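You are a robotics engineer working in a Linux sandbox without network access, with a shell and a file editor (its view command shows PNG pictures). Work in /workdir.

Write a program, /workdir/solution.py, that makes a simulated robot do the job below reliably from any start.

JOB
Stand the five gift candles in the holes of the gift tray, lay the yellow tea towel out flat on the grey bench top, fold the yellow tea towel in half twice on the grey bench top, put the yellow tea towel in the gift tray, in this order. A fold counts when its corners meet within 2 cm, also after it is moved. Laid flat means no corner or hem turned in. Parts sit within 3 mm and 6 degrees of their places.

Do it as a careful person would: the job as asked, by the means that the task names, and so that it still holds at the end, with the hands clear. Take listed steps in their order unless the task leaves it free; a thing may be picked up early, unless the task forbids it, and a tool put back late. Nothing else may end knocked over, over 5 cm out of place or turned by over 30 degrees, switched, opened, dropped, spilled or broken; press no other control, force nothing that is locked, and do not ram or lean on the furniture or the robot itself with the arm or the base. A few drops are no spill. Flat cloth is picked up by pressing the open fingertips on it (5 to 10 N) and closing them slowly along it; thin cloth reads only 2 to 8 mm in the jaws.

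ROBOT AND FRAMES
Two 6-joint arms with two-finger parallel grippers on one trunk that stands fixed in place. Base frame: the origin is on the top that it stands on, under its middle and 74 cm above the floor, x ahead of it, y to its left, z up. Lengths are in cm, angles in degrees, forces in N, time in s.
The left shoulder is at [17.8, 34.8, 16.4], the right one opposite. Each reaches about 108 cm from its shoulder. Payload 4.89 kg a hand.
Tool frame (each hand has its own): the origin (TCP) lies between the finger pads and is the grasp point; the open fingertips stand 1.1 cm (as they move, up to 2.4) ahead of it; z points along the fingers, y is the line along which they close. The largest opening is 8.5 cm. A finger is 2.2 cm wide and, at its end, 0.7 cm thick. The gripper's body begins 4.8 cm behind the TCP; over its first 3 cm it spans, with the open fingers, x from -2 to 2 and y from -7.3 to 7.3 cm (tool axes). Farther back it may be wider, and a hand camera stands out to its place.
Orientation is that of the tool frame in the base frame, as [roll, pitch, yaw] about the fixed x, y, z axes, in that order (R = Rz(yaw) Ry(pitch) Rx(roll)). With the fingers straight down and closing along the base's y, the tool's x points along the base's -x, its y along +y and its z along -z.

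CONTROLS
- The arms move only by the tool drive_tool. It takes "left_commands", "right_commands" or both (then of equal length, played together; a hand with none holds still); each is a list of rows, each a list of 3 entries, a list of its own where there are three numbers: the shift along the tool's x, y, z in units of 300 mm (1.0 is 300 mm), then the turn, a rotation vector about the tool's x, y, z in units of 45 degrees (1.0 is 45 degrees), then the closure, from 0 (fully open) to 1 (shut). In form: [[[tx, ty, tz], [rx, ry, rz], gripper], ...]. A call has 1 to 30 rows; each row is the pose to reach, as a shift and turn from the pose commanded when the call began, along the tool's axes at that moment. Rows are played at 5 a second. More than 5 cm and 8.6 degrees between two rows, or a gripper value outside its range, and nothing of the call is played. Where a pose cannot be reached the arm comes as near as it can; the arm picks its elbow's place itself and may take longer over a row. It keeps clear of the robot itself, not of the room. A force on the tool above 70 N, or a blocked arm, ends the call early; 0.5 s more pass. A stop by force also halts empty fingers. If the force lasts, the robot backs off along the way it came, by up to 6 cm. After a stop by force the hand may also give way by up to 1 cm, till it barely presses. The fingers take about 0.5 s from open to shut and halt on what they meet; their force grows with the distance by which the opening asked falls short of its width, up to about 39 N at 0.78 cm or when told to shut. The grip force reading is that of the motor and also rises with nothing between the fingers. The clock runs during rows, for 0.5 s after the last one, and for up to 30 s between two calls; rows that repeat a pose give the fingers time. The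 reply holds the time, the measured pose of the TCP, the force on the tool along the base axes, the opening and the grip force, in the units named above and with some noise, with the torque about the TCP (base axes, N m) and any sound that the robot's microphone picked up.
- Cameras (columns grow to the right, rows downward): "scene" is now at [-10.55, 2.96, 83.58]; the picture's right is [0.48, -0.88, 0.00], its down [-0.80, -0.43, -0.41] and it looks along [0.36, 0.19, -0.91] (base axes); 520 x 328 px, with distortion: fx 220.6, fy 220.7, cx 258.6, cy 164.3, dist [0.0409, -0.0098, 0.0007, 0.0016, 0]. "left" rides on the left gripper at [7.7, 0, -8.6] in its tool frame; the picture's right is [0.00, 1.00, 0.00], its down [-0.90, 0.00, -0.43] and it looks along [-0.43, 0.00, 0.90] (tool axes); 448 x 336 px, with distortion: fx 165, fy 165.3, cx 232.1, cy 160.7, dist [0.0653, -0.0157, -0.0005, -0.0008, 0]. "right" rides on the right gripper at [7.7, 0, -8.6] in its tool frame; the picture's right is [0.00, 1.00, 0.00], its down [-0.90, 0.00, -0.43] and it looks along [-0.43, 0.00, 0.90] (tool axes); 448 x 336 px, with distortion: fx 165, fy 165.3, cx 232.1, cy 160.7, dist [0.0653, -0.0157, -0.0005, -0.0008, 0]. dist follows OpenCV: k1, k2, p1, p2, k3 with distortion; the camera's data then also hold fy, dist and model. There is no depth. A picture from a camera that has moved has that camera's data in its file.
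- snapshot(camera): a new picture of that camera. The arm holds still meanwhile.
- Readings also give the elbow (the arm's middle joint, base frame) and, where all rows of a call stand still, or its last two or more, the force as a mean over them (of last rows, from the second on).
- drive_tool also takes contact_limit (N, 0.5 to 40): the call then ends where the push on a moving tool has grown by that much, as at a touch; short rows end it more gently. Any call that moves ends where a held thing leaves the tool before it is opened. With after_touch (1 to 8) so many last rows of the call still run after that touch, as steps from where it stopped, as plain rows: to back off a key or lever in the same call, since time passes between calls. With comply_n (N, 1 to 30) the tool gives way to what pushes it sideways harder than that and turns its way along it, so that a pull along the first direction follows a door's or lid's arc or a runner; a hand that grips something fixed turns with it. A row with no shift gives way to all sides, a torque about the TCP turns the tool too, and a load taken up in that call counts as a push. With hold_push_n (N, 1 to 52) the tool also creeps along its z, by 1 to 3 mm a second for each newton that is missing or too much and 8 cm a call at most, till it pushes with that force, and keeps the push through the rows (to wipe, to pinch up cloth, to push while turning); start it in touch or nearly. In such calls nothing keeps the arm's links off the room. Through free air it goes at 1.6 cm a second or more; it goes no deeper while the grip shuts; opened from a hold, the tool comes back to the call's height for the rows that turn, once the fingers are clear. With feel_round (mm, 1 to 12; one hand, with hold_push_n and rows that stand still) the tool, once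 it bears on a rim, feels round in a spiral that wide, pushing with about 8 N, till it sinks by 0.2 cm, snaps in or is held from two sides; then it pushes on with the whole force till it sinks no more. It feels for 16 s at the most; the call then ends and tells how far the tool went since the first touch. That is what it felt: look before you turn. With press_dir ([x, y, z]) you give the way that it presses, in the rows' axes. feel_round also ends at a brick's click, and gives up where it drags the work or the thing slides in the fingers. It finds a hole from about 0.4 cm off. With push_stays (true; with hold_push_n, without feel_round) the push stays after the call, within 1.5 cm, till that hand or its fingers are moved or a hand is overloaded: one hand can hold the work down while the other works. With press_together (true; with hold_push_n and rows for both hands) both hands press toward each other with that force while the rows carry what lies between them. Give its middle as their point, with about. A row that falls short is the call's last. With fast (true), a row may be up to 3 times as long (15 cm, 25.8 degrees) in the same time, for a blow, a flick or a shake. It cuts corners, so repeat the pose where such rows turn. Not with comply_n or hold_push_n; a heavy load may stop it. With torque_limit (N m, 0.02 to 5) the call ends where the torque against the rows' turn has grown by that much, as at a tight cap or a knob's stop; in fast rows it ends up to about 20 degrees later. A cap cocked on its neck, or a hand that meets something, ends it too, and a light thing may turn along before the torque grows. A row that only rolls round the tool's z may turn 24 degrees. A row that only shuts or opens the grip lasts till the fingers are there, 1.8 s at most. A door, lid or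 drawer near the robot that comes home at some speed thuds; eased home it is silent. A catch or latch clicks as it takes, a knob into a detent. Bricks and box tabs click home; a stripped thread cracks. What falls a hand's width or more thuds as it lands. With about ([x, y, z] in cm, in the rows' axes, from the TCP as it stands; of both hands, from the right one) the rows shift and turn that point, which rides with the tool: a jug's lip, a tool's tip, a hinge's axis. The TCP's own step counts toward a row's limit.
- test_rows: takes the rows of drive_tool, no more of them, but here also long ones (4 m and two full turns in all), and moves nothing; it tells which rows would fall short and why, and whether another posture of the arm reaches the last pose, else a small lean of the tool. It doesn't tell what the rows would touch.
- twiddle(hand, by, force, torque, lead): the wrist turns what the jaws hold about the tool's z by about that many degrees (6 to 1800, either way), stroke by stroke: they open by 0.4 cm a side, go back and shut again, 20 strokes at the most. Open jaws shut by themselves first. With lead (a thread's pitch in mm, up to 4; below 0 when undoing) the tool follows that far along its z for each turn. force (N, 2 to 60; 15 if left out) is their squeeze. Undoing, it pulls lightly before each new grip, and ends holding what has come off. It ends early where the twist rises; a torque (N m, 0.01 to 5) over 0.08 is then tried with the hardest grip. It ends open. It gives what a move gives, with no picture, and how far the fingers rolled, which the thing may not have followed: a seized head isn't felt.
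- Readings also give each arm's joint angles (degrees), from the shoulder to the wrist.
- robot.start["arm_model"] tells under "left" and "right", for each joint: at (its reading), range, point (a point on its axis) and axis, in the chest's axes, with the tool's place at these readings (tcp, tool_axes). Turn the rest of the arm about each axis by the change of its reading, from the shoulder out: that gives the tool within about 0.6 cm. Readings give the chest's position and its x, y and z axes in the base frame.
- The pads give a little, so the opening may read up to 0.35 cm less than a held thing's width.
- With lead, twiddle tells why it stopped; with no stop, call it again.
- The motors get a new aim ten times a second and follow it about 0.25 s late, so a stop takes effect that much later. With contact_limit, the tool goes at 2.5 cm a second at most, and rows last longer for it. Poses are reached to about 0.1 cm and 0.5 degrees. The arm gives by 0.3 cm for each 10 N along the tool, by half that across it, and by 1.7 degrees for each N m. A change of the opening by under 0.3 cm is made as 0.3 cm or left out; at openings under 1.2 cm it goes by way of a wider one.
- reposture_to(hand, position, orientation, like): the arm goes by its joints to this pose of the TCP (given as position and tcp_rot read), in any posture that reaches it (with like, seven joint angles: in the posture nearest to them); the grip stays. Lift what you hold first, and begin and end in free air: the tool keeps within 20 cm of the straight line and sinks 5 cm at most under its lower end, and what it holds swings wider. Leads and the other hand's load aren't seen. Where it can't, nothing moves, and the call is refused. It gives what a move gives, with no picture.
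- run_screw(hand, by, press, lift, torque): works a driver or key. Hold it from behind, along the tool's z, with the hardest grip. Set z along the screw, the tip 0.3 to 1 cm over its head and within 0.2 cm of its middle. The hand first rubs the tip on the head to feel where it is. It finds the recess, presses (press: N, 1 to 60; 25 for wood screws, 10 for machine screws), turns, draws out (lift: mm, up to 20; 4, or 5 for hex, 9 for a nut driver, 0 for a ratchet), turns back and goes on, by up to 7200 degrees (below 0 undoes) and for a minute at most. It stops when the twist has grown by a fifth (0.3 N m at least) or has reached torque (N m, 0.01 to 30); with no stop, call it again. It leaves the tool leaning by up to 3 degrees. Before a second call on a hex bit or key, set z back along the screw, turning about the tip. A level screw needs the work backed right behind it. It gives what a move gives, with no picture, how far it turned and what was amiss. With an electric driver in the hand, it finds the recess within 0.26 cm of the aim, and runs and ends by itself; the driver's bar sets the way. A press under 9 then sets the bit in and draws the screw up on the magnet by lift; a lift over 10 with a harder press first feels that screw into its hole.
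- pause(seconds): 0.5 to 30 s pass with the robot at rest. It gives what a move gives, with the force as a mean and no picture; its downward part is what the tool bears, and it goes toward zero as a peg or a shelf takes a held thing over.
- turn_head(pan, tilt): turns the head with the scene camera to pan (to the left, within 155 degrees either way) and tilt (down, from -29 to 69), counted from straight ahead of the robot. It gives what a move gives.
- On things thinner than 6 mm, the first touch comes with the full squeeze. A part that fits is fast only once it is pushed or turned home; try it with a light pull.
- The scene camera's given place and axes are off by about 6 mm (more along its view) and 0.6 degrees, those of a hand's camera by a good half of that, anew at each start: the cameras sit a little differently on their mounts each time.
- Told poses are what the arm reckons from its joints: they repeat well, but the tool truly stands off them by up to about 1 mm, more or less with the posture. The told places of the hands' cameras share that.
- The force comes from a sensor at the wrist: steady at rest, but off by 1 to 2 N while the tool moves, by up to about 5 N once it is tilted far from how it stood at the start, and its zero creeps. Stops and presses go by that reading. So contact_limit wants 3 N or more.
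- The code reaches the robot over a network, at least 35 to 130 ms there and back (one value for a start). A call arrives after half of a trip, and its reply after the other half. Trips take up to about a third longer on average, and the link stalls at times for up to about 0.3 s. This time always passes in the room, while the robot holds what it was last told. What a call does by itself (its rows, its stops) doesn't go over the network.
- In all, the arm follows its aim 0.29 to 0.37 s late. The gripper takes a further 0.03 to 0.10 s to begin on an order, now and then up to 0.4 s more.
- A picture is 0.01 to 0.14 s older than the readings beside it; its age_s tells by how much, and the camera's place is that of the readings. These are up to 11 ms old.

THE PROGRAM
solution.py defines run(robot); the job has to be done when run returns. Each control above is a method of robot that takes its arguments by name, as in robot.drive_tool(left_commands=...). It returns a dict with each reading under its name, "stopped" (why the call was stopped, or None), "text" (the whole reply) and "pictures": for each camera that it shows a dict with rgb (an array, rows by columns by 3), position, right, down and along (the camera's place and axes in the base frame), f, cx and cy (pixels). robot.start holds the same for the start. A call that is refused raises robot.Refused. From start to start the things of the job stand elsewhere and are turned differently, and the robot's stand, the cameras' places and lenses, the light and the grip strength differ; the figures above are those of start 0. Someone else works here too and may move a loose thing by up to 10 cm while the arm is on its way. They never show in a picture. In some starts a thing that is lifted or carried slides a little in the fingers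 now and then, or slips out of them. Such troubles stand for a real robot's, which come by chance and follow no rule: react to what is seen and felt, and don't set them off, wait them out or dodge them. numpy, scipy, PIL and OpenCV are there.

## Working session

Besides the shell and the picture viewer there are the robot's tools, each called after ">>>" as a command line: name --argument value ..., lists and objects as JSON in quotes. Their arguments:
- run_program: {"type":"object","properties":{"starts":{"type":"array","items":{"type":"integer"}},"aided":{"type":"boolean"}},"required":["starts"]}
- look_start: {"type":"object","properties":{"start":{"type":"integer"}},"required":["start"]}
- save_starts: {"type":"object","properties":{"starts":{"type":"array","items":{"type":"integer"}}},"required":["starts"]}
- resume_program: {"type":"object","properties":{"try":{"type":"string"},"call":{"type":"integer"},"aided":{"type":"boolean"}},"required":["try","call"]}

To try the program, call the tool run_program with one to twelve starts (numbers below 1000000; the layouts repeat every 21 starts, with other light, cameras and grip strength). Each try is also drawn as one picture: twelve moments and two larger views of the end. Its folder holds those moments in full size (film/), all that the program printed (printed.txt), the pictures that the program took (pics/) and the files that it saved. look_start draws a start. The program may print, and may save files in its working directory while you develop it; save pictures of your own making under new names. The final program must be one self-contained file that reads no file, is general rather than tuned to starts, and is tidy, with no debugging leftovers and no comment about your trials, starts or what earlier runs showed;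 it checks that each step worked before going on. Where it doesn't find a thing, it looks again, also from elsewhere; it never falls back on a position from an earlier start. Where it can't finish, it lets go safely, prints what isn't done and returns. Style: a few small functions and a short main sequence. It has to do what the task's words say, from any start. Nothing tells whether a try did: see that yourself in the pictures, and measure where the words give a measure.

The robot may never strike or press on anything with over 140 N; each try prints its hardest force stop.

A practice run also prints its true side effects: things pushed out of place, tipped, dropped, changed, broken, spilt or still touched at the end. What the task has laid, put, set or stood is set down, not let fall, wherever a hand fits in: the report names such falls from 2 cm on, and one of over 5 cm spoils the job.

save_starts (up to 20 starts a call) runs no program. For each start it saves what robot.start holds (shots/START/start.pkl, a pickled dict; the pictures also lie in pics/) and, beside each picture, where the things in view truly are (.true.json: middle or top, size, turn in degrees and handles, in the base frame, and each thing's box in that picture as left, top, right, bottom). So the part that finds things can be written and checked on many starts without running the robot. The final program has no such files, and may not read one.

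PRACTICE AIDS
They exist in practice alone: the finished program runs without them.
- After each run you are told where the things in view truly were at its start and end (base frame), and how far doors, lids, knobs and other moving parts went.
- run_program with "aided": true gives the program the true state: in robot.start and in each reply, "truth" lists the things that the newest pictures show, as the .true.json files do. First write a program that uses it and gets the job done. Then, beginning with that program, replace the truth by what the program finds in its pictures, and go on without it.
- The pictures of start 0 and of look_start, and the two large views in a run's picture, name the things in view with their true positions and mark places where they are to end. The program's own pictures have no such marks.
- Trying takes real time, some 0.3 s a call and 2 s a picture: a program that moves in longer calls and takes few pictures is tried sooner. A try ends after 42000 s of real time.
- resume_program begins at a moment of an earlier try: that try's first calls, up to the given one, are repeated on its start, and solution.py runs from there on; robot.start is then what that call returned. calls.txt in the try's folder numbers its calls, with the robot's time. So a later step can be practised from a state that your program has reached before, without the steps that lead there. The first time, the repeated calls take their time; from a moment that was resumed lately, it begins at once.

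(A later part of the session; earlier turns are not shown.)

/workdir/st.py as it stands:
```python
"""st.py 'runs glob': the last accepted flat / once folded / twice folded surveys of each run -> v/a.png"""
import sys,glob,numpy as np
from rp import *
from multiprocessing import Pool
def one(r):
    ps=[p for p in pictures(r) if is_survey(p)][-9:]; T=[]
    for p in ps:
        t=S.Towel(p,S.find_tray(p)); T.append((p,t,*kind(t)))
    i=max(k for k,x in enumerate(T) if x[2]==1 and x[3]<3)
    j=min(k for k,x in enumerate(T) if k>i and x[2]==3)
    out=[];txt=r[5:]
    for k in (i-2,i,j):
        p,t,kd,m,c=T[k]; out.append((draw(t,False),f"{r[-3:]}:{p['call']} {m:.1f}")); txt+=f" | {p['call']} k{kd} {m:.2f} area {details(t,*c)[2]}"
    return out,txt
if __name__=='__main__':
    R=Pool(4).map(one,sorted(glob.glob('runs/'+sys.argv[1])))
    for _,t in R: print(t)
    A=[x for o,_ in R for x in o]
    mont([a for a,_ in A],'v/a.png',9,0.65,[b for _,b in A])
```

View /workdir/v/b.png

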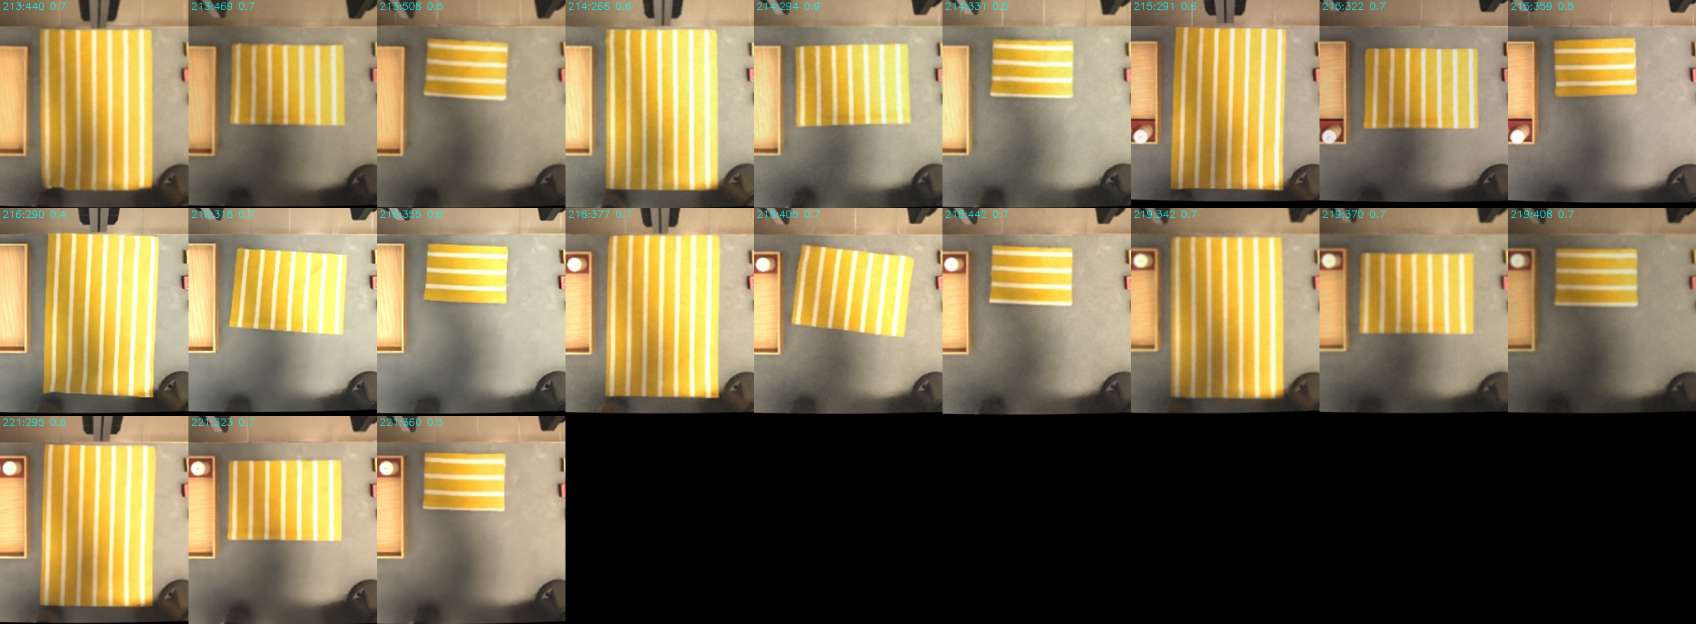

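>>> run_program --starts '[212,220,254,255,256,257,258,259,260,261,262,263]'

```text
start 212: the program ran to its end; ended at 1160 s after 448 calls; force stops 0; side effects: none; picture: runs/067_start212/film.png
truly, at the start (base frame, cm): gift tray middle [30.7, 19.1, 1.5], turned -105.0 degrees; gift candle middle [50.9, 45.2, 3.5], turned 90.0 degrees; gift candle middle [44.1, 45.1, 3.5], turned 90.0 degrees; gift candle middle [37.3, 45.1, 3.5], turned 90.0 degrees; gift candle middle [30.1, 53.2, 1.9], turned -1.0 degrees; gift candle middle [23.7, 45.0, 3.5], turned 90.0 degrees; yellow tea towel middle [41.7, -6.7, 2.3], its own corners [[31.6, -13.7, 0.1], [36.7, -5.9, 0.1], [41.2, -0.9, 3.3], [57.3, -9.4, -0.8]], 22% lying open; grey bench top top [15.7, -10.4, 0.0], turned -90.0 degrees; gift tray top [31.5, 21.9, 0.5], turned -105.0 degrees; green t-shirt middle [15.7, 69.3, 3.6], its own corners (two of the hem, then the upper outer ends) [[23.6, 69.0, 0.3], [16.1, 67.1, 0.2], [13.8, 79.3, 0.1], [21.6, 62.2, 0.3]], the middle of its top edge [6.3, 74.6, 0.2], 18% lying open
truly, at the end (base frame, cm): gift tray middle [30.9, 18.9, 1.5], turned -105.0 degrees; gift candle middle [27.9, 7.7, 3.1], turned -31.0 degrees; gift candle middle [21.9, 9.3, 3.1], turned -41.0 degrees; gift candle middle [34.0, 6.3, 3.1], turned -54.0 degrees; gift candle middle [40.0, 4.6, 3.1], turned -152.0 degrees; gift candle middle [16.0, 10.8, 3.1], turned 91.0 degrees; yellow tea towel middle [31.3, 21.7, 0.9], its own corners [[17.7, 16.5, 0.7], [17.8, 16.6, 0.9], [17.7, 17.5, 1.7], [17.7, 16.6, 0.6]], 26% lying open; grey bench top top [15.7, -10.4, 0.0], turned -90.0 degrees; gift tray top [31.6, 21.7, 0.5], turned -105.0 degrees; tealight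 pack middle [49.2, -46.8, 1.0], turned 93.0 degrees; birthday candle pack middle [41.4, -46.8, 0.9], turned 93.0 degrees; green mailer right inner wall middle [39.5, -58.6, 0.2], turned to 0.0 degrees (shut 90.0, open 0.0); green mailer right wall top middle [39.5, -62.1, 0.2], turned to 0.0 degrees (shut 90.0, open 0.0); matchbox middle [33.8, -46.8, 0.8], turned 93.0 degrees; green mailer right front ear middle [48.6, -66.7, 0.2], turned to -0.0 degrees (shut 90.0, open 0.0); green mailer right outer wall middle [39.5, -65.7, 0.2], turned to -0.0 degrees (shut 90.0, open 0.0)
truly, parts that move: green mailer right inner wall turns from 90 (shut) to 0 (open) degrees: 0 at the start, 0 to 0 on the way, 0 at the end; green mailer right wall top turns from 90 (shut) to 0 (open) degrees: 0 at the start, 0 to 0 on the way, 0 at the end; green mailer right front ear turns from 90 (shut) to 0 (open) degrees: -0 at the start, -0 to -0 on the way, -0 at the end; green mailer right outer wall turns from 90 (shut) to 0 (open) degrees: -0 at the start, -0 to -0 on the way, -0 at the end; green mailer right lid wing turns from 90 (shut) to 0 (open) degrees: 0 at the start, 0 to 0 on the way, 0 at the end; green mailer right back ear turns from 90 (shut) to 0 (open) degrees: 0 at the start, 0 to 0 on the way, 0 at the end

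start 220: the program ran to its end; ended at 1101 s after 417 calls; force stops 0; side effects: none; picture: runs/067_start220/film.png
truly, at the start (base frame, cm): gift tray middle [26.8, 16.3, 1.5], turned 12.0 degrees; gift candle middle [48.6, 44.0, 3.5], turned 86.0 degrees; gift candle middle [41.8, 52.4, 1.9], turned -7.0 degrees; gift candle middle [37.2, 38.1, 3.0], turned -165.0 degrees; gift candle middle [30.1, 42.2, 3.5], turned -142.0 degrees; yellow tea towel middle [40.4, -10.0, 2.1], its own corners [[28.6, -13.4, 0.1], [36.1, -7.0, 0.1], [37.3, -2.3, 0.1], [55.2, -20.2, 0.1]], 25% lying open; grey bench top top [15.7, -10.4, 0.0], turned -90.0 degrees; gift tray top [23.9, 15.7, 0.5], turned 12.0 degrees; candle board middle [35.0, 44.9, 0.5], turned 86.0 degrees
truly, at the end (base frame, cm): gift tray middle [26.3, 15.2, 1.5], turned 10.0 degrees; gift candle middle [36.5, 23.4, 3.1], turned 63.0 degrees; gift candle middle [35.4, 29.5, 3.1], turned -123.0 degrees; gift candle middle [37.7, 17.2, 3.1], turned -14.0 degrees; gift candle middle [38.8, 11.2, 3.1], turned -166.0 degrees; gift candle middle [39.9, 5.0, 3.1], turned -57.0 degrees; yellow tea towel middle [23.4, 14.9, 0.9], its own corners [[33.2, 3.8, 0.7], [33.9, 5.8, 1.0], [32.5, 4.1, 0.9], [33.7, 4.2, 0.6]], 26% lying open; grey bench top top [15.7, -10.4, 0.0], turned -90.0 degrees; gift tray top [23.5, 14.7, 0.5], turned 10.0 degrees; tealight pack middle [49.2, -46.8, 1.0], turned 93.0 degrees; birthday candle pack middle [41.4, -46.8, 0.9], turned 93.0 degrees; green mailer right inner wall middle [39.5, -58.6, 0.2], turned to 0.0 degrees (shut 90.0, open 0.0); green mailer right wall top middle [39.5, -62.1, 0.2], turned to 0.0 degrees (shut 90.0, open 0.0); matchbox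 middle [33.8, -46.8, 0.8], turned 93.0 degrees; green mailer right front ear middle [48.6, -66.7, 0.2], turned to -0.0 degrees (shut 90.0, open 0.0); green mailer right outer wall middle [39.5, -65.7, 0.2], turned to -0.0 degrees (shut 90.0, open 0.0)
truly, parts that move: green mailer right inner wall turns from 90 (shut) to 0 (open) degrees: 0 at the start, 0 to 0 on the way, 0 at the end; green mailer right front ear turns from 90 (shut) to 0 (open) degrees: -0 at the start, -0 to -0 on the way, -0 at the end; green mailer right wall top turns from 90 (shut) to 0 (open) degrees: 0 at the start, 0 to 0 on the way, 0 at the end; green mailer right outer wall turns from 90 (shut) to 0 (open) degrees: -0 at the start, -0 to -0 on the way, -0 at the end; green mailer right lid wing turns from 90 (shut) to 0 (open) degrees: 0 at the start, 0 to 0 on the way, 0 at the end; green mailer right back ear turns from 90 (shut) to 0 (open) degrees: 0 at the start, 0 to 0 on the way, 0 at the end

start 254: the program ran to its end; ended at 1308 s after 509 calls; force stops 0; side effects: none; picture: runs/067_start254/film.png
truly, at the start (base frame, cm): gift tray middle [30.7, 19.1, 1.5], turned -105.0 degrees; gift candle middle [50.9, 45.2, 3.5], turned 90.0 degrees; gift candle middle [44.1, 45.1, 3.5], turned 90.0 degrees; gift candle middle [37.3, 45.1, 3.5], turned 90.0 degrees; gift candle middle [30.1, 53.2, 1.9], turned -1.0 degrees; gift candle middle [23.7, 45.0, 3.5], turned 90.0 degrees; yellow tea towel middle [41.7, -6.7, 2.3], its own corners [[31.6, -13.7, 0.1], [36.7, -5.9, 0.1], [41.2, -0.9, 3.3], [57.3, -9.4, -0.8]], 22% lying open; grey bench top top [15.7, -10.3, 0.0], turned -90.0 degrees; gift tray top [31.4, 21.9, 0.5], turned -105.0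 degrees; green t-shirt middle [15.6, 69.3, 3.6], its own corners (two of the hem, then the upper outer ends) [[23.6, 69.0, 0.3], [16.1, 67.1, 0.2], [13.8, 79.3, 0.1], [21.6, 62.2, 0.3]], the middle of its top edge [6.3, 74.7, 0.2], 18% lying open; candle board middle [37.3, 45.1, 0.5], turned 90.0 degrees
truly, at the end (base frame, cm): gift tray middle [30.7, 19.0, 1.5], turned -105.0 degrees; gift candle middle [27.7, 7.8, 3.1], turned -31.0 degrees; gift candle middle [39.8, 4.7, 3.1], turned 2.0 degrees; gift candle middle [33.7, 6.3, 3.1], turned -55.0 degrees; gift candle middle [15.8, 11.0, 3.1], turned -71.0 degrees; gift candle middle [21.8, 9.4, 3.1], turned 91.0 degrees; yellow tea towel middle [31.7, 22.5, 0.9], its own corners [[18.0, 17.9, 0.6], [18.9, 17.5, 2.0], [18.0, 17.3, 1.0], [18.2, 17.2, 0.9]], 26% lying open; grey bench top top [15.7, -10.3, 0.0], turned -90.0 degrees; gift tray top [31.5, 21.8, 0.5], turned -105.0 degrees; tealight pack middle [49.2, -46.8, 1.0], turned 93.0 degrees; birthday candle pack middle [41.4, -46.8, 0.9], turned 93.0 degrees; green mailer right inner wall middle [39.5, -58.6, 0.2], turned to 0.0 degrees (shut 90.0, open 0.0); green mailer right wall top middle [39.5, -62.1, 0.2], turned to 0.0 degrees (shut 90.0, open 0.0); matchbox middle [33.8, -46.8, 0.8], turned 93.0 degrees; green mailer right front ear middle [48.6, -66.7, 0.2], turned to -0.0 degrees (shut 90.0, open 0.0); green mailer right outer wall middle [39.5, -65.7, 0.2], turned to -0.0 degrees (shut 90.0, open 0.0)
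truly, parts that move: green mailer right inner wall turns from 90 (shut) to 0 (open) degrees: 0 at the start, 0 to 0 on the way, 0 at the end; green mailer right wall top turns from 90 (shut) to 0 (open) degrees: 0 at the start, 0 to 0 on the way, 0 at the end; green mailer right front ear turns from 90 (shut) to 0 (open) degrees: -0 at the start, -0 to -0 on the way, -0 at the end; green mailer right outer wall turns from 90 (shut) to 0 (open) degrees: -0 at the start, -0 to -0 on the way, -0 at the end; green mailer right lid wing turns from 90 (shut) to 0 (open) degrees: 0 at the start, 0 to 0 on the way, 0 at the end; green mailer right back ear turns from 90 (shut) to 0 (open) degrees: 0 at the start, 0 to 0 on the way, 0 at the end
Looking at the candles anew: stopped in row 5 (left hand): the held thing left the tool; the commanded pose is now the measured one
Looking at the candles anew: stopped in row 5 (left hand): the held thing left the tool; the commanded pose is now the measured one

start 255: the program ran to its end; ended at 1328 s after 503 calls; force stops 0; side effects: none; picture: runs/067_start255/film.png
truly, at the start (base frame, cm): gift tray middle [29.6, 10.3, 1.5], turned 60.0 degrees; gift candle middle [50.9, 46.9, 3.5], turned 97.0 degrees; gift candle middle [44.4, 37.1, 1.9], turned 2.0 degrees; gift candle middle [37.7, 53.0, 1.9], turned 4.0 degrees; gift candle middle [32.2, 36.6, 1.9], turned -173.0 degrees; gift candle middle [17.4, 30.1, 1.9], turned 87.0 degrees; yellow tea towel middle [35.6, -19.3, 2.1], its own corners [[24.1, -24.8, 0.1], [31.1, -18.0, 0.1], [35.5, -11.6, 4.8], [52.5, -25.8, 0.2]], 24% lying open; grey bench top top [15.7, -10.4, 0.0], turned -90.0 degrees; gift tray top [28.2, 7.7, 0.5], turned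 60.0 degrees; tealight pack middle [49.2, -46.8, 1.0], turned 93.0 degrees; birthday candle pack middle [41.4, -46.8, 0.9], turned 93.0 degrees; matchbox middle [33.8, -46.8, 0.8], turned 93.0 degrees; green mailer right inner wall middle [39.5, -58.6, 0.2], turned to 0.0 degrees (shut 90.0, open 0.0); green mailer right wall top middle [39.5, -62.1, 0.2], turned to 0.0 degrees (shut 90.0, open 0.0); green mailer right front ear middle [48.6, -66.7, 0.2], turned to -0.0 degrees (shut 90.0, open 0.0); green mailer right outer wall middle [39.5, -65.7, 0.2], turned to -0.0 degrees (shut 90.0, open 0.0)
truly, at the end (base frame, cm): gift tray middle [29.7, 9.8, 1.5], turned 59.0 degrees; gift candle middle [40.9, 16.5, 3.1], turned 109.0 degrees; gift candle middle [30.3, 22.9, 3.1], turned -63.0 degrees; gift candle middle [35.6, 19.7, 3.1], turned -148.0 degrees; gift candle middle [46.3, 13.4, 3.1], turned -9.0 degrees; gift candle middle [24.9, 26.0, 3.1], turned -71.0 degrees; yellow tea towel middle [28.2, 7.6, 0.8], its own corners [[13.6, 6.4, 0.7], [14.0, 6.5, 1.1], [13.9, 6.6, 1.2], [13.7, 6.8, 0.6]], 27% lying open; grey bench top top [15.7, -10.4, 0.0], turned -90.0 degrees; gift tray top [28.3, 7.3, 0.5], turned 59.0 degrees; tealight pack middle [49.2, -46.8, 1.0], turned 93.0 degrees; birthday candle pack middle [41.4, -46.8, 0.9], turned 93.0 degrees; green mailer right inner wall middle [39.5, -58.6, 0.2], turned to 0.0 degrees (shut 90.0, open 0.0); green mailer right wall top middle [39.5, -62.1, 0.2], turned to 0.0 degrees (shut 90.0, open 0.0); matchbox middle [33.8, -46.8, 0.8], turned 93.0 degrees; green mailer right front ear middle [48.6, -66.7, 0.2], turned to -0.0 degrees (shut 90.0, open 0.0); green mailer right outer wall middle [39.5, -65.7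, 0.2], turned to -0.0 degrees (shut 90.0, open 0.0)
truly, parts that move: green mailer right inner wall turns from 90 (shut) to 0 (open) degrees: 0 at the start, 0 to 0 on the way, 0 at the end; green mailer right wall top turns from 90 (shut) to 0 (open) degrees: 0 at the start, 0 to 0 on the way, 0 at the end; green mailer right front ear turns from 90 (shut) to 0 (open) degrees: -0 at the start, -0 to -0 on the way, -0 at the end; green mailer right outer wall turns from 90 (shut) to 0 (open) degrees: -0 at the start, -0 to -0 on the way, -0 at the end; green mailer right back ear turns from 90 (shut) to 0 (open) degrees: 0 at the start, 0 to 0 on the way, 0 at the end; green mailer right lid wing turns from 90 (shut) to 0 (open) degrees: 0 at the start, 0 to 0 on the way, 0 at the end

start 256: the program ran to its end; ended at 1028 s after 394 calls; force stops 0; side effects: none; picture: runs/067_start256/film.png
truly, at the start (base frame, cm): gift tray middle [29.8, 16.4, 1.5], turned 108.0 degrees; gift candle middle [51.2, 45.2, 3.5], turned 55.0 degrees; gift candle middle [42.9, 42.2, 3.5], turned -175.0 degrees; gift candle middle [36.4, 41.1, 3.5], turned -144.0 degrees; gift candle middle [29.9, 46.4, 3.5], turned 134.0 degrees; gift candle middle [22.0, 44.2, 3.5], turned 89.0 degrees; yellow tea towel middle [30.9, -11.1, 2.0], its own corners [[19.2, -15.7, 0.1], [25.7, -9.3, 0.1], [27.1, -4.6, 0.1], [49.3, -16.7, 0.1]], 25% lying open; grey bench top top [15.7, -10.3, 0.0], turned -90.0 degrees; gift tray top [30.6, 13.6, 0.5], turned 108.0 degrees; tealight pack middle [49.2, -46.8, 1.0], turned 93.0 degrees; green t-shirt middle [15.6, 69.3, 3.6], its own corners (two of the hem, then the upper outer ends) [[23.6, 69.0, 0.3], [16.1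, 67.1, 0.2], [13.8, 79.3, 0.1], [21.6, 62.2, 0.3]], the middle of its top edge [6.3, 74.7, 0.2], 18% lying open; birthday candle pack middle [41.4, -46.8, 0.9], turned 93.0 degrees; matchbox middle [33.8, -46.8, 0.8], turned 93.0 degrees; candle board middle [35.6, 43.9, 0.5], turned 89.0 degrees
truly, at the end (base frame, cm): gift tray middle [29.6, 15.8, 1.5], turned 106.0 degrees; gift candle middle [20.5, 25.1, 3.1], turned 7.0 degrees; gift candle middle [38.3, 30.3, 3.1], turned 172.0 degrees; gift candle middle [32.5, 28.6, 3.1], turned 128.0 degrees; gift candle middle [26.5, 26.9, 3.1], turned 61.0 degrees; gift candle middle [14.5, 23.5, 3.1], turned 65.0 degrees; yellow tea towel middle [30.0, 13.2, 0.8], its own corners [[20.9, 1.6, 0.8], [21.3, 1.9, 0.9], [20.8, 2.3, 1.0], [20.9, 1.7, 0.6]], 26% lying open; grey bench top top [15.7, -10.3, 0.0], turned -90.0 degrees; gift tray top [30.4, 13.1, 0.5], turned 106.0 degrees; tealight pack middle [49.2, -46.8, 1.0], turned 93.0 degrees; birthday candle pack middle [41.4, -46.8, 0.9], turned 93.0 degrees; green mailer right inner wall middle [39.5, -58.6, 0.2], turned to 0.0 degrees (shut 90.0, open 0.0); green mailer right wall top middle [39.5, -62.1, 0.2], turned to 0.0 degrees (shut 90.0, open 0.0); matchbox middle [33.8, -46.8, 0.8], turned 93.0 degrees; green mailer right front ear middle [48.6, -66.7, 0.2], turned to -0.0 degrees (shut 90.0, open 0.0); green mailer right outer wall middle [39.5, -65.7, 0.2], turned to -0.0 degrees (shut 90.0, open 0.0)
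truly, parts that move: green mailer right inner wall turns from 90 (shut) to 0 (open) degrees: 0 at the start, 0 to 0 on the way, 0 at the end; green mailer right wall top turns from 90 (shut) to 0 (open) degrees: 0 at the start, 0 to 0 on the way, 0 at the end; green mailer right front ear turns from 90 (shut) to 0 (open) degrees: -0 at the start, -0 to -0 on the way, -0 at the end; green mailer right outer wall turns from 90 (shut) to 0 (open) degrees: -0 at the start, -0 to -0 on the way, -0 at the end; green mailer right lid wing turns from 90 (shut) to 0 (open) degrees: 0 at the start, 0 to 0 on the way, 0 at the end; green mailer right back ear turns from 90 (shut) to 0 (open) degrees: 0 at the start, 0 to 0 on the way, 0 at the end

start 257: the program ran to its end; ended at 1151 s after 445 calls; force stops 0; side effects: none; picture: runs/067_start257/film.png
truly, at the start (base frame, cm): gift tray middle [33.3, 17.2, 1.5], turned -178.0 degrees; gift candle middle [46.8, 50.5, 1.9], turned -2.0 degrees; gift candle middle [39.4, 40.5, 3.5], turned -92.0 degrees; gift candle middle [33.9, 42.6, 3.5], turned 86.0 degrees; gift candle middle [25.1, 40.6, 3.5], turned 159.0 degrees; yellow tea towel middle [31.8, -11.0, 2.0], its own corners [[21.5, -17.0, 0.1], [27.8, -9.6, 0.1], [29.3, -3.1, 2.0], [48.8, -14.4, 0.1]], 23% lying open; grey bench top top [15.7, -10.4, 0.0], turned -90.0 degrees; gift tray top [36.2, 17.3, 0.5], turned -178.0 degrees; tealight pack middle [49.2, -46.8, 1.0], turned 93.0 degrees; birthday candle pack middle [41.4, -46.8, 0.9], turned 93.0 degrees; candle board middle [33.9, 42.6, 0.5], turned 86.0 degrees; matchbox middle [33.8, -46.8, 0.8], turned 93.0 degrees
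truly, at the end (base frame, cm): gift tray middle [33.4, 17.1, 1.5], turned -178.0 degrees; gift candle middle [22.5, 4.2, 3.1], turned 89.0 degrees; gift candle middle [22.0, 16.5, 3.1], turned -129.0 degrees; gift candle middle [22.2, 10.3, 3.1], turned 39.0 degrees; gift candle middle [21.4, 29.0, 3.1], turned 100.0 degrees; gift candle middle [21.7, 22.8, 3.1], turned -94.0 degrees; yellow tea towel middle [36.4, 16.9, 0.8], its own corners [[45.4, 5.4, 0.6], [44.7, 5.8, 1.1], [45.5, 5.5, 0.9], [45.5, 5.3, 0.8]], 26% lying open; grey bench top top [15.7, -10.4, 0.0], turned -90.0 degrees; gift tray top [36.3, 17.2, 0.5], turned -178.0 degrees; tealight pack middle [49.2, -46.8, 1.0], turned 93.0 degrees; birthday candle pack middle [41.4, -46.8, 0.9], turned 93.0 degrees; green mailer right inner wall middle [39.5, -58.6, 0.2], turned to 0.0 degrees (shut 90.0, open 0.0); green mailer right wall top middle [39.5, -62.1, 0.2], turned to 0.0 degrees (shut 90.0, open 0.0); matchbox middle [33.8, -46.8, 0.8], turned 93.0 degrees; green mailer right front ear middle [48.6, -66.7, 0.2], turned to -0.0 degrees (shut 90.0, open 0.0); green mailer right outer wall middle [39.5, -65.7, 0.2], turned to -0.0 degrees (shut 90.0, open 0.0)
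truly, parts that move: green mailer right inner wall turns from 90 (shut) to 0 (open) degrees: 0 at the start, 0 to 0 on the way, 0 at the end; green mailer right wall top turns from 90 (shut) to 0 (open) degrees: 0 at the start, 0 to 0 on the way, 0 at the end; green mailer right front ear turns from 90 (shut) to 0 (open) degrees: -0 at the start, -0 to -0 on the way, -0 at the end; green mailer right outer wall turns from 90 (shut) to 0 (open) degrees: -0 at the start, -0 to -0 on the way, -0 at the end; green mailer right back ear turns from 90 (shut) to 0 (open) degrees: 0 at the start, 0 to 0 on the way, 0 at the end; green mailer right lid wing turns from 90 (shut) to 0 (open) degrees: 0 at the start, 0 to 0 on the way, 0 at the end

start 258: the program ran to its end; ended at 1216 s after 466 calls; force stops 0; side effects: none; picture: runs/067_start258/film.png
truly, at the start (base frame, cm): gift tray middle [37.3, 15.5, 1.5], turned 95.0 degrees; gift candle middle [42.9, 35.3, 1.9], turned 177.0 degrees; gift candle middle [42.4, 51.8, 1.9], turned -179.0 degrees; gift candle middle [51.2, 36.0, 1.9], turned 3.0 degrees; gift candle middle [30.2, 35.4, 1.9], turned -180.0 degrees; gift candle middle [23.5, 50.9, 1.9], turned -178.0 degrees; yellow tea towel middle [29.6, -11.5, 2.3], its own corners [[20.3, -20.0, 0.1], [23.5, -11.5, 0.1], [22.3, -5.9, 0.1], [47.2, -12.1, 0.1]], 23% lying open; grey bench top top [15.7, -10.4, 0.0], turned -90.0 degrees; gift tray top [37.6, 12.6, 0.5], turned 95.0 degrees; tealight pack middle [49.2, -46.8, 1.0], turned 93.0 degrees; birthday candle pack middle [41.4, -46.8, 0.9], turned 93.0 degrees; matchbox middle [33.8, -46.8, 0.8], turned 93.0 degrees; green mailer right inner wall middle [39.5, -58.6,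 0.2], turned to 0.0 degrees (shut 90.0, open 0.0); green mailer right front ear middle [48.6, -66.7, 0.2], turned to -0.0 degrees (shut 90.0, open 0.0); green mailer right wall top middle [39.5, -62.1, 0.2], turned to 0.0 degrees (shut 90.0, open 0.0); green mailer right outer wall middle [39.5, -65.7, 0.2], turned to -0.0 degrees (shut 90.0, open 0.0)
truly, at the end (base frame, cm): gift tray middle [37.3, 15.5, 1.5], turned 95.0 degrees; gift candle middle [30.2, 26.5, 3.1], turned -39.0 degrees; gift candle middle [42.5, 27.5, 3.1], turned -51.0 degrees; gift candle middle [36.3, 27.0, 3.1], turned 177.0 degrees; gift candle middle [48.7, 28.1, 3.1], turned 142.0 degrees; gift candle middle [23.9, 25.9, 3.1], turned -40.0 degrees; yellow tea towel middle [37.2, 12.7, 0.8], its own corners [[26.1, 4.0, 1.1], [26.2, 3.2, 0.6], [26.1, 3.2, 0.8], [26.3, 3.4, 0.9]], 26% lying open; grey bench top top [15.7, -10.4, 0.0], turned -90.0 degrees; gift tray top [37.6, 12.7, 0.5], turned 95.0 degrees; tealight pack middle [49.2, -46.8, 1.0], turned 93.0 degrees; birthday candle pack middle [41.4, -46.8, 0.9], turned 93.0 degrees; green mailer right inner wall middle [39.5, -58.6, 0.2], turned to 0.0 degrees (shut 90.0, open 0.0); green mailer right wall top middle [39.5, -62.1, 0.2], turned to 0.0 degrees (shut 90.0, open 0.0); matchbox middle [33.8, -46.8, 0.8], turned 93.0 degrees; green mailer right front ear middle [48.6, -66.7, 0.2], turned to -0.0 degrees (shut 90.0, open 0.0); green mailer right outer wall middle [39.5, -65.7, 0.2], turned to -0.0 degrees (shut 90.0, open 0.0)
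truly, parts that move: green mailer right inner wall turns from 90 (shut) to 0 (open) degrees: 0 at the start, 0 to 0 on the way, 0 at the end; green mailer right front ear turns from 90 (shut) to 0 (open) degrees: -0 at the start, -0 to -0 on the way, -0 at the end; green mailer right wall top turns from 90 (shut) to 0 (open) degrees: 0 at the start, 0 to 0 on the way, 0 at the end; green mailer right outer wall turns from 90 (shut) to 0 (open) degrees: -0 at the start, -0 to -0 on the way, -0 at the end; green mailer right back ear turns from 90 (shut) to 0 (open) degrees: 0 at the start, 0 to 0 on the way, 0 at the end; green mailer right lid wing turns from 90 (shut) to 0 (open) degrees: 0 at the start, 0 to 0 on the way, 0 at the end
Looking at the candles anew: the candle has been moved

start 259: the program ran to its end; ended at 981 s after 396 calls; force stops 0; side effects: none; picture: runs/067_start259/film.png
truly, at the start (base frame, cm): gift tray middle [30.9, 15.0, 1.5], turned 129.0 degrees; gift candle middle [51.8, 48.6, 3.5], turned -171.0 degrees; gift candle middle [43.8, 45.7, 3.5], turned 98.0 degrees; gift candle middle [37.1, 44.7, 3.5], turned 98.0 degrees; gift candle middle [30.4, 43.7, 3.5], turned 98.0 degrees; gift candle middle [19.5, 42.5, 3.0], turned -173.0 degrees; yellow tea towel middle [30.2, -16.4, 2.1], its own corners [[18.7, -20.4, 0.1], [26.0, -14.0, 0.1], [28.5, -10.2, 2.6], [48.0, -25.6, 1.9]], 27% lying open; grey bench top top [15.7, -10.4, 0.0], turned -90.0 degrees; gift tray top [32.8, 12.7, 0.5], turned 129.0 degrees; tealight pack middle [49.2, -46.8, 1.0], turned 93.0 degrees; birthday candle pack middle [41.4, -46.8, 0.9], turned 93.0 degrees; candle board middle [37.1, 44.7, 0.5], turned 98.0 degrees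; matchbox middle [33.8, -46.8, 0.8], turned 93.0 degrees
truly, at the end (base frame, cm): gift tray middle [31.1, 15.0, 1.5], turned 129.0 degrees; gift candle middle [28.7, 28.0, 3.1], turned 117.0 degrees; gift candle middle [14.1, 16.3, 3.1], turned 48.0 degrees; gift candle middle [33.6, 31.8, 3.1], turned 73.0 degrees; gift candle middle [23.8, 24.1, 3.1], turned 63.0 degrees; gift candle middle [19.0, 20.1, 3.1], turned 148.0 degrees; yellow tea towel middle [32.5, 13.0, 0.8], its own corners [[28.4, -1.3, 0.7], [28.8, -0.7, 0.9], [28.7, -0.3, 1.1], [27.9, -0.7, 0.6]], 27% lying open; grey bench top top [15.7, -10.4, 0.0], turned -90.0 degrees; gift tray top [32.9, 12.8, 0.5], turned 129.0 degrees; tealight pack middle [49.2, -46.8, 1.0], turned 93.0 degrees; birthday candle pack middle [41.4, -46.8, 0.9], turned 93.0 degrees; green mailer right inner wall middle [39.5, -58.6, 0.2], turned to 0.0 degrees (shut 90.0, open 0.0); matchbox middle [33.8, -46.8, 0.8], turned 93.0 degrees; green mailer right wall top middle [39.5, -62.1, 0.2], turned to 0.0 degrees (shut 90.0, open 0.0); green mailer right front ear middle [48.6, -66.7, 0.2], turned to -0.0 degrees (shut 90.0, open 0.0); green mailer right outer wall middle [39.5, -65.7, 0.2], turned to -0.0 degrees (shut 90.0, open 0.0)
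truly, parts that move: green mailer right inner wall turns from 90 (shut) to 0 (open) degrees: 0 at the start, 0 to 0 on the way, 0 at the end; green mailer right wall top turns from 90 (shut) to 0 (open) degrees: 0 at the start, 0 to 0 on the way, 0 at the end; green mailer right front ear turns from 90 (shut) to 0 (open) degrees: -0 at the start, -0 to -0 on the way, -0 at the end; green mailer right outer wall turns from 90 (shut) to 0 (open) degrees: -0 at the start, -0 to -0 on the way, -0 at the end; green mailer right lid wing turns from 90 (shut) to 0 (open) degrees: 0 at the start, 0 to 0 on the way, 0 at the end; green mailer right back ear turns from 90 (shut) to 0 (open) degrees: 0 at the start, 0 to 0 on the way, 0 at the end

start 260: the program ran to its end; ended at 1966 s after 794 calls; force stops 0; side effects: none; picture: runs/067_start260/film.png
truly, at the start (base frame, cm): gift tray middle [32.8, 16.5, 1.5], turned 13.0 degrees; gift candle middle [50.1, 51.8, 1.9], turned -178.0 degrees; gift candle middle [43.3, 44.2, 3.5], turned 92.0 degrees; gift candle middle [32.6, 36.3, 1.9], turned -172.0 degrees; gift candle middle [33.3, 46.9, 3.5], turned 30.0 degrees; gift candle middle [18.8, 44.8, 3.0], turned 76.0 degrees; yellow tea towel middle [39.0, -12.2, 1.9], its own corners [[27.7, -14.7, 0.1], [35.7, -9.7, 0.1], [36.9, -3.5, 0.1], [51.8, -25.4, 0.1]], 25% lying open; grey bench top top [15.7, -10.3, 0.0], turned -90.0 degrees; gift tray top [29.9, 15.8, 0.5], turned 13.0 degrees; green t-shirt middle [15.6, 69.3, 3.6], its own corners (two of the hem, then the upper outer ends) [[23.6, 69.0, 0.3], [16.1, 67.1, 0.2], [13.8, 79.3, 0.1], [21.6, 62.2, 0.3]], the middle of its top edge [6.3, 74.7, 0.2], 18% lying open; tealight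 pack middle [49.2, -46.8, 1.0], turned 93.0 degrees; birthday candle pack middle [41.4, -46.8, 0.9], turned 93.0 degrees; candle board middle [36.5, 44.0, 0.5], turned 92.0 degrees
truly, at the end (base frame, cm): gift tray middle [32.9, 16.6, 1.5], turned 13.0 degrees; gift candle middle [41.1, 31.3, 3.1], turned 145.0 degrees; gift candle middle [45.6, 13.1, 3.1], turned 68.0 degrees; gift candle middle [46.9, 7.2, 3.1], turned -171.0 degrees; gift candle middle [42.7, 25.2, 3.1], turned -7.0 degrees; gift candle middle [44.1, 19.2, 3.1], turned 91.0 degrees; yellow tea towel middle [30.3, 15.5, 0.9], its own corners [[41.2, 6.3, 0.8], [40.2, 5.6, 1.3], [41.6, 6.4, 1.2], [41.6, 6.3, 1.0]], 26% lying open; grey bench top top [15.7, -10.3, 0.0], turned -90.0 degrees; gift tray top [30.0, 15.9, 0.5], turned 13.0 degrees; tealight pack middle [49.2, -46.8, 1.0], turned 93.0 degrees; birthday candle pack middle [41.4, -46.8, 0.9], turned 93.0 degrees; green mailer right inner wall middle [39.5, -58.6, 0.2], turned to 0.0 degrees (shut 90.0, open 0.0); green mailer right wall top middle [39.5, -62.1, 0.2], turned to 0.0 degrees (shut 90.0, open 0.0); matchbox middle [33.8, -46.8, 0.8], turned 93.0 degrees; green mailer right front ear middle [48.6, -66.7, 0.2], turned to -0.0 degrees (shut 90.0, open 0.0); green mailer right outer wall middle [39.5, -65.7, 0.2], turned to -0.0 degrees (shut 90.0, open 0.0)
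truly, parts that move: green mailer right inner wall turns from 90 (shut) to 0 (open) degrees: 0 at the start, 0 to 0 on the way, 0 at the end; green mailer right front ear turns from 90 (shut) to 0 (open) degrees: -0 at the start, -0 to -0 on the way, -0 at the end; green mailer right outer wall turns from 90 (shut) to 0 (open) degrees: -0 at the start, -0 to -0 on the way, -0 at the end; green mailer right back ear turns from 90 (shut) to 0 (open) degrees: 0 at the start, 0 to 0 on the way, 0 at the end; green mailer right lid wing turns from 90 (shut) to 0 (open) degrees: 0 at the start, 0 to 0 on the way, 0 at the end; green mailer back wall turns from 90 (shut) to 0 (open) degrees: -0 at the start, -0 to -0 on the way, -0 at the end; green mailer right wall top turns from 90 (shut) to 0 (open) degrees: 0 at the start, 0 to 0 on the way, 0 at the end
Starting over with the towel: the towel's corners don't meet

start 261: the program ran to its end; ended at 1102 s after 424 calls; force stops 0; side effects: none; picture: runs/067_start261/film.png
truly, at the start (base frame, cm): gift tray middle [33.4, 17.9, 1.5], turned 13.0 degrees; gift candle middle [38.5, 52.5, 1.9], turned 4.0 degrees; gift candle middle [41.4, 38.8, 3.1], turned 169.0 degrees; gift candle middle [28.2, 37.3, 1.9], turned -177.0 degrees; gift candle middle [30.1, 46.8, 3.5], turned 93.0 degrees; gift candle middle [22.8, 53.2, 1.9], turned -8.0 degrees; yellow tea towel middle [33.7, -16.8, 2.0], its own corners [[23.5, -23.9, 0.1], [28.8, -15.7, 0.1], [29.3, -8.9, 0.8], [51.0, -20.7, 0.1]], 23% lying open; grey bench top top [15.7, -10.4, 0.0], turned -90.0 degrees; gift tray top [30.6, 17.2, 0.5], turned 13.0 degrees; green t-shirt middle [15.7, 69.3, 3.6], its own corners (two of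 the hem, then the upper outer ends) [[23.6, 69.0, 0.3], [16.1, 67.1, 0.2], [13.8, 79.3, 0.1], [21.6, 62.2, 0.3]], the middle of its top edge [6.3, 74.6, 0.2], 18% lying open; candle board middle [35.5, 44.2, 0.5], turned 90.0 degrees; tealight pack middle [49.2, -46.8, 1.0], turned 93.0 degrees; birthday candle pack middle [41.4, -46.8, 0.9], turned 93.0 degrees
truly, at the end (base frame, cm): gift tray middle [33.3, 17.8, 1.5], turned 13.0 degrees; gift candle middle [44.5, 20.3, 3.1], turned -138.0 degrees; gift candle middle [45.9, 14.3, 3.1], turned 69.0 degrees; gift candle middle [41.7, 32.5, 3.1], turned 58.0 degrees; gift candle middle [43.2, 26.4, 3.1], turned 57.0 degrees; gift candle middle [47.3, 8.2, 3.1], turned -117.0 degrees; yellow tea towel middle [30.7, 17.1, 0.8], its own corners [[41.7, 7.3, 0.7], [41.6, 7.7, 0.9], [40.7, 7.0, 1.1], [41.7, 7.6, 0.6]], 26% lying open; grey bench top top [15.7, -10.4, 0.0], turned -90.0 degrees; gift tray top [30.5, 17.2, 0.5], turned 13.0 degrees; tealight pack middle [49.2, -46.8, 1.0], turned 93.0 degrees; birthday candle pack middle [41.4, -46.8, 0.9], turned 93.0 degrees; green mailer right inner wall middle [39.5, -58.6, 0.2], turned to 0.0 degrees (shut 90.0, open 0.0); green mailer right wall top middle [39.5, -62.1, 0.2], turned to 0.0 degrees (shut 90.0, open 0.0); matchbox middle [33.8, -46.8, 0.8], turned 93.0 degrees; green mailer right front ear middle [48.6, -66.7, 0.2], turned to -0.0 degrees (shut 90.0, open 0.0); green mailer right outer wall middle [39.5, -65.7, 0.2], turned to -0.0 degrees (shut 90.0, open 0.0)
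truly, parts that move: green mailer right inner wall turns from 90 (shut) to 0 (open) degrees: 0 at the start, 0 to 0 on the way, 0 at the end; green mailer right wall top turns from 90 (shut) to 0 (open) degrees: 0 at the start, 0 to 0 on the way, 0 at the end; green mailer right front ear turns from 90 (shut) to 0 (open) degrees: -0 at the start, -0 to -0 on the way, -0 at the end; green mailer right outer wall turns from 90 (shut) to 0 (open) degrees: -0 at the start, -0 to -0 on the way, -0 at the end; green mailer right back ear turns from 90 (shut) to 0 (open) degrees: 0 at the start, 0 to 0 on the way, 0 at the end; green mailer front wall turns from 90 (shut) to 0 (open) degrees: 0 at the start, 0 to 0 on the way, 0 at the end; green mailer right lid wing turns from 90 (shut) to 0 (open) degrees: 0 at the start, 0 to 0 on the way, 0 at the end
Looking at the candles anew: stopped in row 5 (left hand): the held thing left the tool; the commanded pose is now the measured one
Looking at the candles anew: stopped in row 18 (left hand): the held thing left the tool; the commanded pose is now the measured one

start 262: the program ran to its end; ended at 1017 s after 409 calls; force stops 0; side effects: none; picture: runs/067_start262/film.png
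truly, at the start (base frame, cm): gift tray middle [26.8, 16.3, 1.5], turned 12.0 degrees; gift candle middle [48.6, 44.0, 3.5], turned 86.0 degrees; gift candle middle [41.8, 52.4, 1.9], turned -7.0 degrees; gift candle middle [37.2, 38.1, 3.0], turned -165.0 degrees; gift candle middle [17.5, 56.4, 1.9], turned -115.0 degrees; yellow tea towel middle [40.4, -10.0, 2.1], its own corners [[28.6, -13.4, 0.1], [36.1, -7.0, 0.1], [37.3, -2.3, 0.1], [55.2, -20.2, 0.1]], 25% lying open; grey bench top top [15.7, -10.4, 0.0], turned -90.0 degrees; gift tray top [23.9, 15.7, 0.5], turned 12.0 degrees; candle board middle [35.0, 44.9, 0.5], turned 86.0 degrees
truly, at the end (base frame, cm): gift tray middle [26.9, 16.4, 1.5], turned 12.0 degrees; gift candle middle [36.9, 24.7, 3.1], turned 63.0 degrees; gift candle middle [38.1, 18.6, 3.1], turned -15.0 degrees; gift candle middle [40.6, 6.6, 3.1], turned -101.0 degrees; gift candle middle [39.4, 12.6, 3.1], turned -166.0 degrees; gift candle middle [35.7, 30.8, 3.1], turned 135.0 degrees; yellow tea towel middle [24.1, 15.5, 0.8], its own corners [[35.0, 5.5, 0.8], [34.8, 5.8, 0.9], [34.4, 5.6, 1.1], [34.8, 5.7, 0.6]], 26% lying open; grey bench top top [15.7, -10.4, 0.0], turned -90.0 degrees; gift tray top [24.0, 15.8, 0.5], turned 12.0 degrees; tealight pack middle [49.2, -46.8, 1.0], turned 93.0 degrees; birthday candle pack middle [41.4, -46.8, 0.9], turned 93.0 degrees; green mailer right inner wall middle [39.5, -58.6, 0.2], turned to 0.0 degrees (shut 90.0, open 0.0); green mailer right wall top middle [39.5, -62.1, 0.2], turned to 0.0 degrees (shut 90.0, open 0.0); matchbox middle [33.8, -46.8, 0.8], turned 93.0 degrees; green mailer right front ear middle [48.6, -66.7, 0.2], turned to -0.0 degrees (shut 90.0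, open 0.0); green mailer right outer wall middle [39.5, -65.7, 0.2], turned to -0.0 degrees (shut 90.0, open 0.0)
truly, parts that move: green mailer right inner wall turns from 90 (shut) to 0 (open) degrees: 0 at the start, 0 to 0 on the way, 0 at the end; green mailer right wall top turns from 90 (shut) to 0 (open) degrees: 0 at the start, 0 to 0 on the way, 0 at the end; green mailer right front ear turns from 90 (shut) to 0 (open) degrees: -0 at the start, -0 to -0 on the way, -0 at the end; green mailer right outer wall turns from 90 (shut) to 0 (open) degrees: -0 at the start, -0 to -0 on the way, -0 at the end; green mailer right lid wing turns from 90 (shut) to 0 (open) degrees: 0 at the start, 0 to 0 on the way, 0 at the end; green mailer right back ear turns from 90 (shut) to 0 (open) degrees: 0 at the start, 0 to 0 on the way, 0 at the end

start 263: the program ran to its end; ended at 1604 s after 608 calls; force stops 0; side effects: none; picture: runs/067_start263/film.png
truly, at the start (base frame, cm): gift tray middle [35.2, 17.5, 1.5], turned 10.0 degrees; gift candle middle [48.9, 43.3, 3.5], turned 82.0 degrees; gift candle middle [42.2, 44.2, 3.5], turned 82.0 degrees; gift candle middle [35.4, 45.2, 3.5], turned 82.0 degrees; gift candle middle [28.7, 46.2, 3.5], turned 82.0 degrees; gift candle middle [20.3, 48.5, 3.5], turned -130.0 degrees; yellow tea towel middle [39.7, -8.3, 2.2], its own corners [[28.4, -13.7, 0.1], [34.9, -6.3, 0.1], [38.4, -4.1, 3.4], [53.6, -9.2, 0.1]], 20% lying open; grey bench top top [15.7, -10.3, 0.0], turned -90.0 degrees; gift tray top [32.3, 17.0, 0.5], turned 10.0 degrees; green t-shirt middle [15.6, 69.3, 3.6], its own corners (two of the hem, then the upper outer ends) [[23.6, 69.0, 0.3], [16.1, 67.1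, 0.2], [13.8, 79.3, 0.1], [21.6, 62.2, 0.3]], the middle of its top edge [6.3, 74.7, 0.2], 18% lying open; candle board middle [35.4, 45.2, 0.5], turned 82.0 degrees
truly, at the end (base frame, cm): gift tray middle [35.7, 17.3, 1.5], turned 8.0 degrees; gift candle middle [46.2, 25.0, 3.1], turned 58.0 degrees; gift candle middle [48.0, 12.8, 3.1], turned 58.0 degrees; gift candle middle [47.2, 19.0, 3.1], turned 57.0 degrees; gift candle middle [48.9, 6.6, 3.1], turned -99.0 degrees; gift candle middle [45.3, 31.1, 3.1], turned 123.0 degrees; yellow tea towel middle [32.6, 16.6, 0.8], its own corners [[42.7, 6.1, 1.3], [42.9, 6.4, 0.9], [42.5, 6.0, 0.9], [42.2, 6.4, 1.7]], 27% lying open; grey bench top top [15.7, -10.3, 0.0], turned -90.0 degrees; gift tray top [32.8, 16.9, 0.5], turned 8.0 degrees; tealight pack middle [49.2, -46.8, 1.0], turned 93.0 degrees; birthday candle pack middle [41.4, -46.8, 0.9], turned 93.0 degrees; green mailer right inner wall middle [39.5, -58.6, 0.2], turned to 0.0 degrees (shut 90.0, open 0.0); green mailer right wall top middle [39.5, -62.1, 0.2], turned to 0.0 degrees (shut 90.0, open 0.0); matchbox middle [33.8, -46.8, 0.8], turned 93.0 degrees; green mailer right front ear middle [48.6, -66.7, 0.2], turned to -0.0 degrees (shut 90.0, open 0.0); green mailer right outer wall middle [39.5, -65.7, 0.2], turned to -0.0 degrees (shut 90.0, open 0.0)
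truly, parts that move: green mailer right inner wall turns from 90 (shut) to 0 (open) degrees: 0 at the start, 0 to 0 on the way, 0 at the end; green mailer right wall top turns from 90 (shut) to 0 (open) degrees: 0 at the start, 0 to 0 on the way, 0 at the end; green mailer right front ear turns from 90 (shut) to 0 (open) degrees: -0 at the start, -0 to -0 on the way, -0 at the end; green mailer right outer wall turns from 90 (shut) to 0 (open) degrees: -0 at the start, -0 to -0 on the way, -0 at the end; green mailer right lid wing turns from 90 (shut) to 0 (open) degrees: 0 at the start, 0 to 0 on the way, 0 at the end; green mailer right back ear turns from 90 (shut) to 0 (open) degrees: 0 at the start, 0 to 0 on the way, 0 at the end
```

```bash
cd /workdir; cmp solution.py bak/final_067.py && cmp solution.py runs/067_start263/solution.py && echo same; cat > m67.py <<'E'
import numpy as np,itertools
D={212:((30.9,18.9,-105),[(27.9,7.7),(21.9,9.3),(34.0,6.3),(40.0,4.6),(16.0,10.8)],[[17.7,16.5,0.7],[17.8,16.6,0.9],[17.7,17.5,1.7],[17.7,16.6,0.6]]),
220:((26.3,15.2,10),[(36.5,23.4),(35.4,29.5),(37.7,17.2),(38.8,11.2),(39.9,5.0)],[[33.2,3.8,0.7],[33.9,5.8,1.0],[32.5,4.1,0.9],[33.7,4.2,0.6]]),
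254:((30.7,19.0,-105),[(27.7,7.8),(39.8,4.7),(33.7,6.3),(15.8,11.0),(21.8,9.4)],[[18.0,17.9,0.6],[18.9,17.5,2.0],[18.0,17.3,1.0],[18.2,17.2,0.9]]),
255:((29.7,9.8,59),[(40.9,16.5),(30.3,22.9),(35.6,19.7),(46.3,13.4),(24.9,26.0)],[[13.6,6.4,0.7],[14.0,6.5,1.1],[13.9,6.6,1.2],[13.7,6.8,0.6]]),
256:((29.6,15.8,106),[(20.5,25.1),(38.3,30.3),(32.5,28.6),(26.5,26.9),(14.5,23.5)],[[20.9,1.6,0.8],[21.3,1.9,0.9],[20.8,2.3,1.0],[20.9,1.7,0.6]]),
257:((33.4,17.1,-178),[(22.5,4.2),(22.0,16.5),(22.2,10.3),(21.4,29.0),(21.7,22.8)],[[45.4,5.4,0.6],[44.7,5.8,1.1],[45.5,5.5,0.9],[45.5,5.3,0.8]]),
258:((37.3,15.5,95),[(30.2,26.5),(42.5,27.5),(36.3,27.0),(48.7,28.1),(23.9,25.9)],[[26.1,4.0,1.1],[26.2,3.2,0.6],[26.1,3.2,0.8],[26.3,3.4,0.9]]),
259:((31.1,15.0,129),[(28.7,28.0),(14.1,16.3),(33.6,31.8),(23.8,24.1),(19.0,20.1)],[[28.4,-1.3,0.7],[28.8,-0.7,0.9],[28.7,-0.3,1.1],[27.9,-0.7,0.6]]),
260:((32.9,16.6,13),[(41.1,31.3),(45.6,13.1),(46.9,7.2),(42.7,25.2),(44.1,19.2)],[[41.2,6.3,0.8],[40.2,5.6,1.3],[41.6,6.4,1.2],[41.6,6.3,1.0]]),
261:((33.3,17.8,13),[(44.5,20.3),(45.9,14.3),(41.7,32.5),(43.2,26.4),(47.3,8.2)],[[41.7,7.3,0.7],[41.6,7.7,0.9],[40.7,7.0,1.1],[41.7,7.6,0.6]]),
262:((26.9,16.4,12),[(36.9,24.7),(38.1,18.6),(40.6,6.6),(39.4,12.6),(35.7,30.8)],[[35.0,5.5,0.8],[34.8,5.8,0.9],[34.4,5.6,1.1],[34.8,5.7,0.6]]),
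263:((35.7,17.3,8),[(46.2,25.0),(48.0,12.8),(47.2,19.0),(48.9,6.6),(45.3,31.1)],[[42.7,6.1,1.3],[42.9,6.4,0.9],[42.5,6.0,0.9],[42.2,6.4,1.7]])}
for k,((x,y,a),cs,co) in D.items():
    best=9
    for da in np.linspace(-.5,.5,11):
        t=np.radians(a+da);R=np.array([[np.cos(t),-np.sin(t)],[np.sin(t),np.cos(t)]])
        H=np.array([[11.5,6.2*i] for i in range(-2,3)])@R.T+(x,y)
        best=min(best,np.linalg.norm(H[:,None]-np.array(cs),axis=2).min(1).max())
    print(k,'candle off',round(best,2),'spread',round(max(np.linalg.norm(np.subtract(p,q)) for p,q in itertools.combinations(co,2)),2))
E
python3 m67.py; sed -i 's/Pool(4)/Pool(2)/' st.py; SOL=solution.py python3 st.py '067_start*'
```

```text
same
212 candle off 0.12 spread 1.42
220 candle off 0.1 spread 2.2
254 candle off 0.1 spread 1.71
255 candle off 0.08 spread 0.66
256 candle off 0.1 spread 0.73
257 candle off 0.13 spread 0.99
258 candle off 0.09 spread 0.95
259 candle off 0.17 spread 1.12
260 candle off 0.14 spread 1.62
261 candle off 0.08 spread 1.27
262 candle off 0.12 spread 0.68
263 candle off 0.13 spread 1.06
067_start212 | 339 k0 0.57 area -0.05 | 367 k1 0.57 area 0.08 | 404 k3 0.56 area 0.36
067_start220 | 304 k0 0.62 area -0.17 | 333 k1 0.71 area 0.26 | 373 k3 1.00 area 0.6
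067_start254 | 398 k0 0.90 area 0.23 | 427 k1 0.85 area 0.27 | 465 k3 0.72 area 0.57
067_start255 | 393 k0 0.91 area 0.16 | 421 k1 0.61 area 0.14 | 458 k3 0.61 area 0.49
067_start256 | 281 k0 0.56 area -0.1 | 310 k1 0.60 area 0.1 | 349 k3 0.55 area 0.42
067_start257 | 332 k0 0.74 area -0.03 | 361 k1 0.73 area 0.23 | 400 k3 0.57 area 0.37
067_start258 | 354 k0 0.71 area 0.09 | 382 k1 0.57 area 0.13 | 422 k3 0.54 area 0.32
067_start259 | 278 k0 0.58 area 0.07 | 306 k1 0.72 area 0.25 | 343 k3 0.65 area 0.53
067_start260 | 682 k0 0.59 area -0.06 | 710 k1 0.54 area 0.08 | 750 k3 0.55 area 0.44
067_start261 | 311 k0 0.58 area -0.01 | 340 k1 0.91 area 0.1 | 379 k3 0.61 area 0.42
067_start262 | 300 k0 0.57 area -0.01 | 328 k1 0.90 area 0.2 | 365 k3 0.60 area 0.41
067_start263 | 499 k0 0.58 area -0.02 | 527 k1 0.93 area 0.21 | 564 k3 0.54 area 0.4
```

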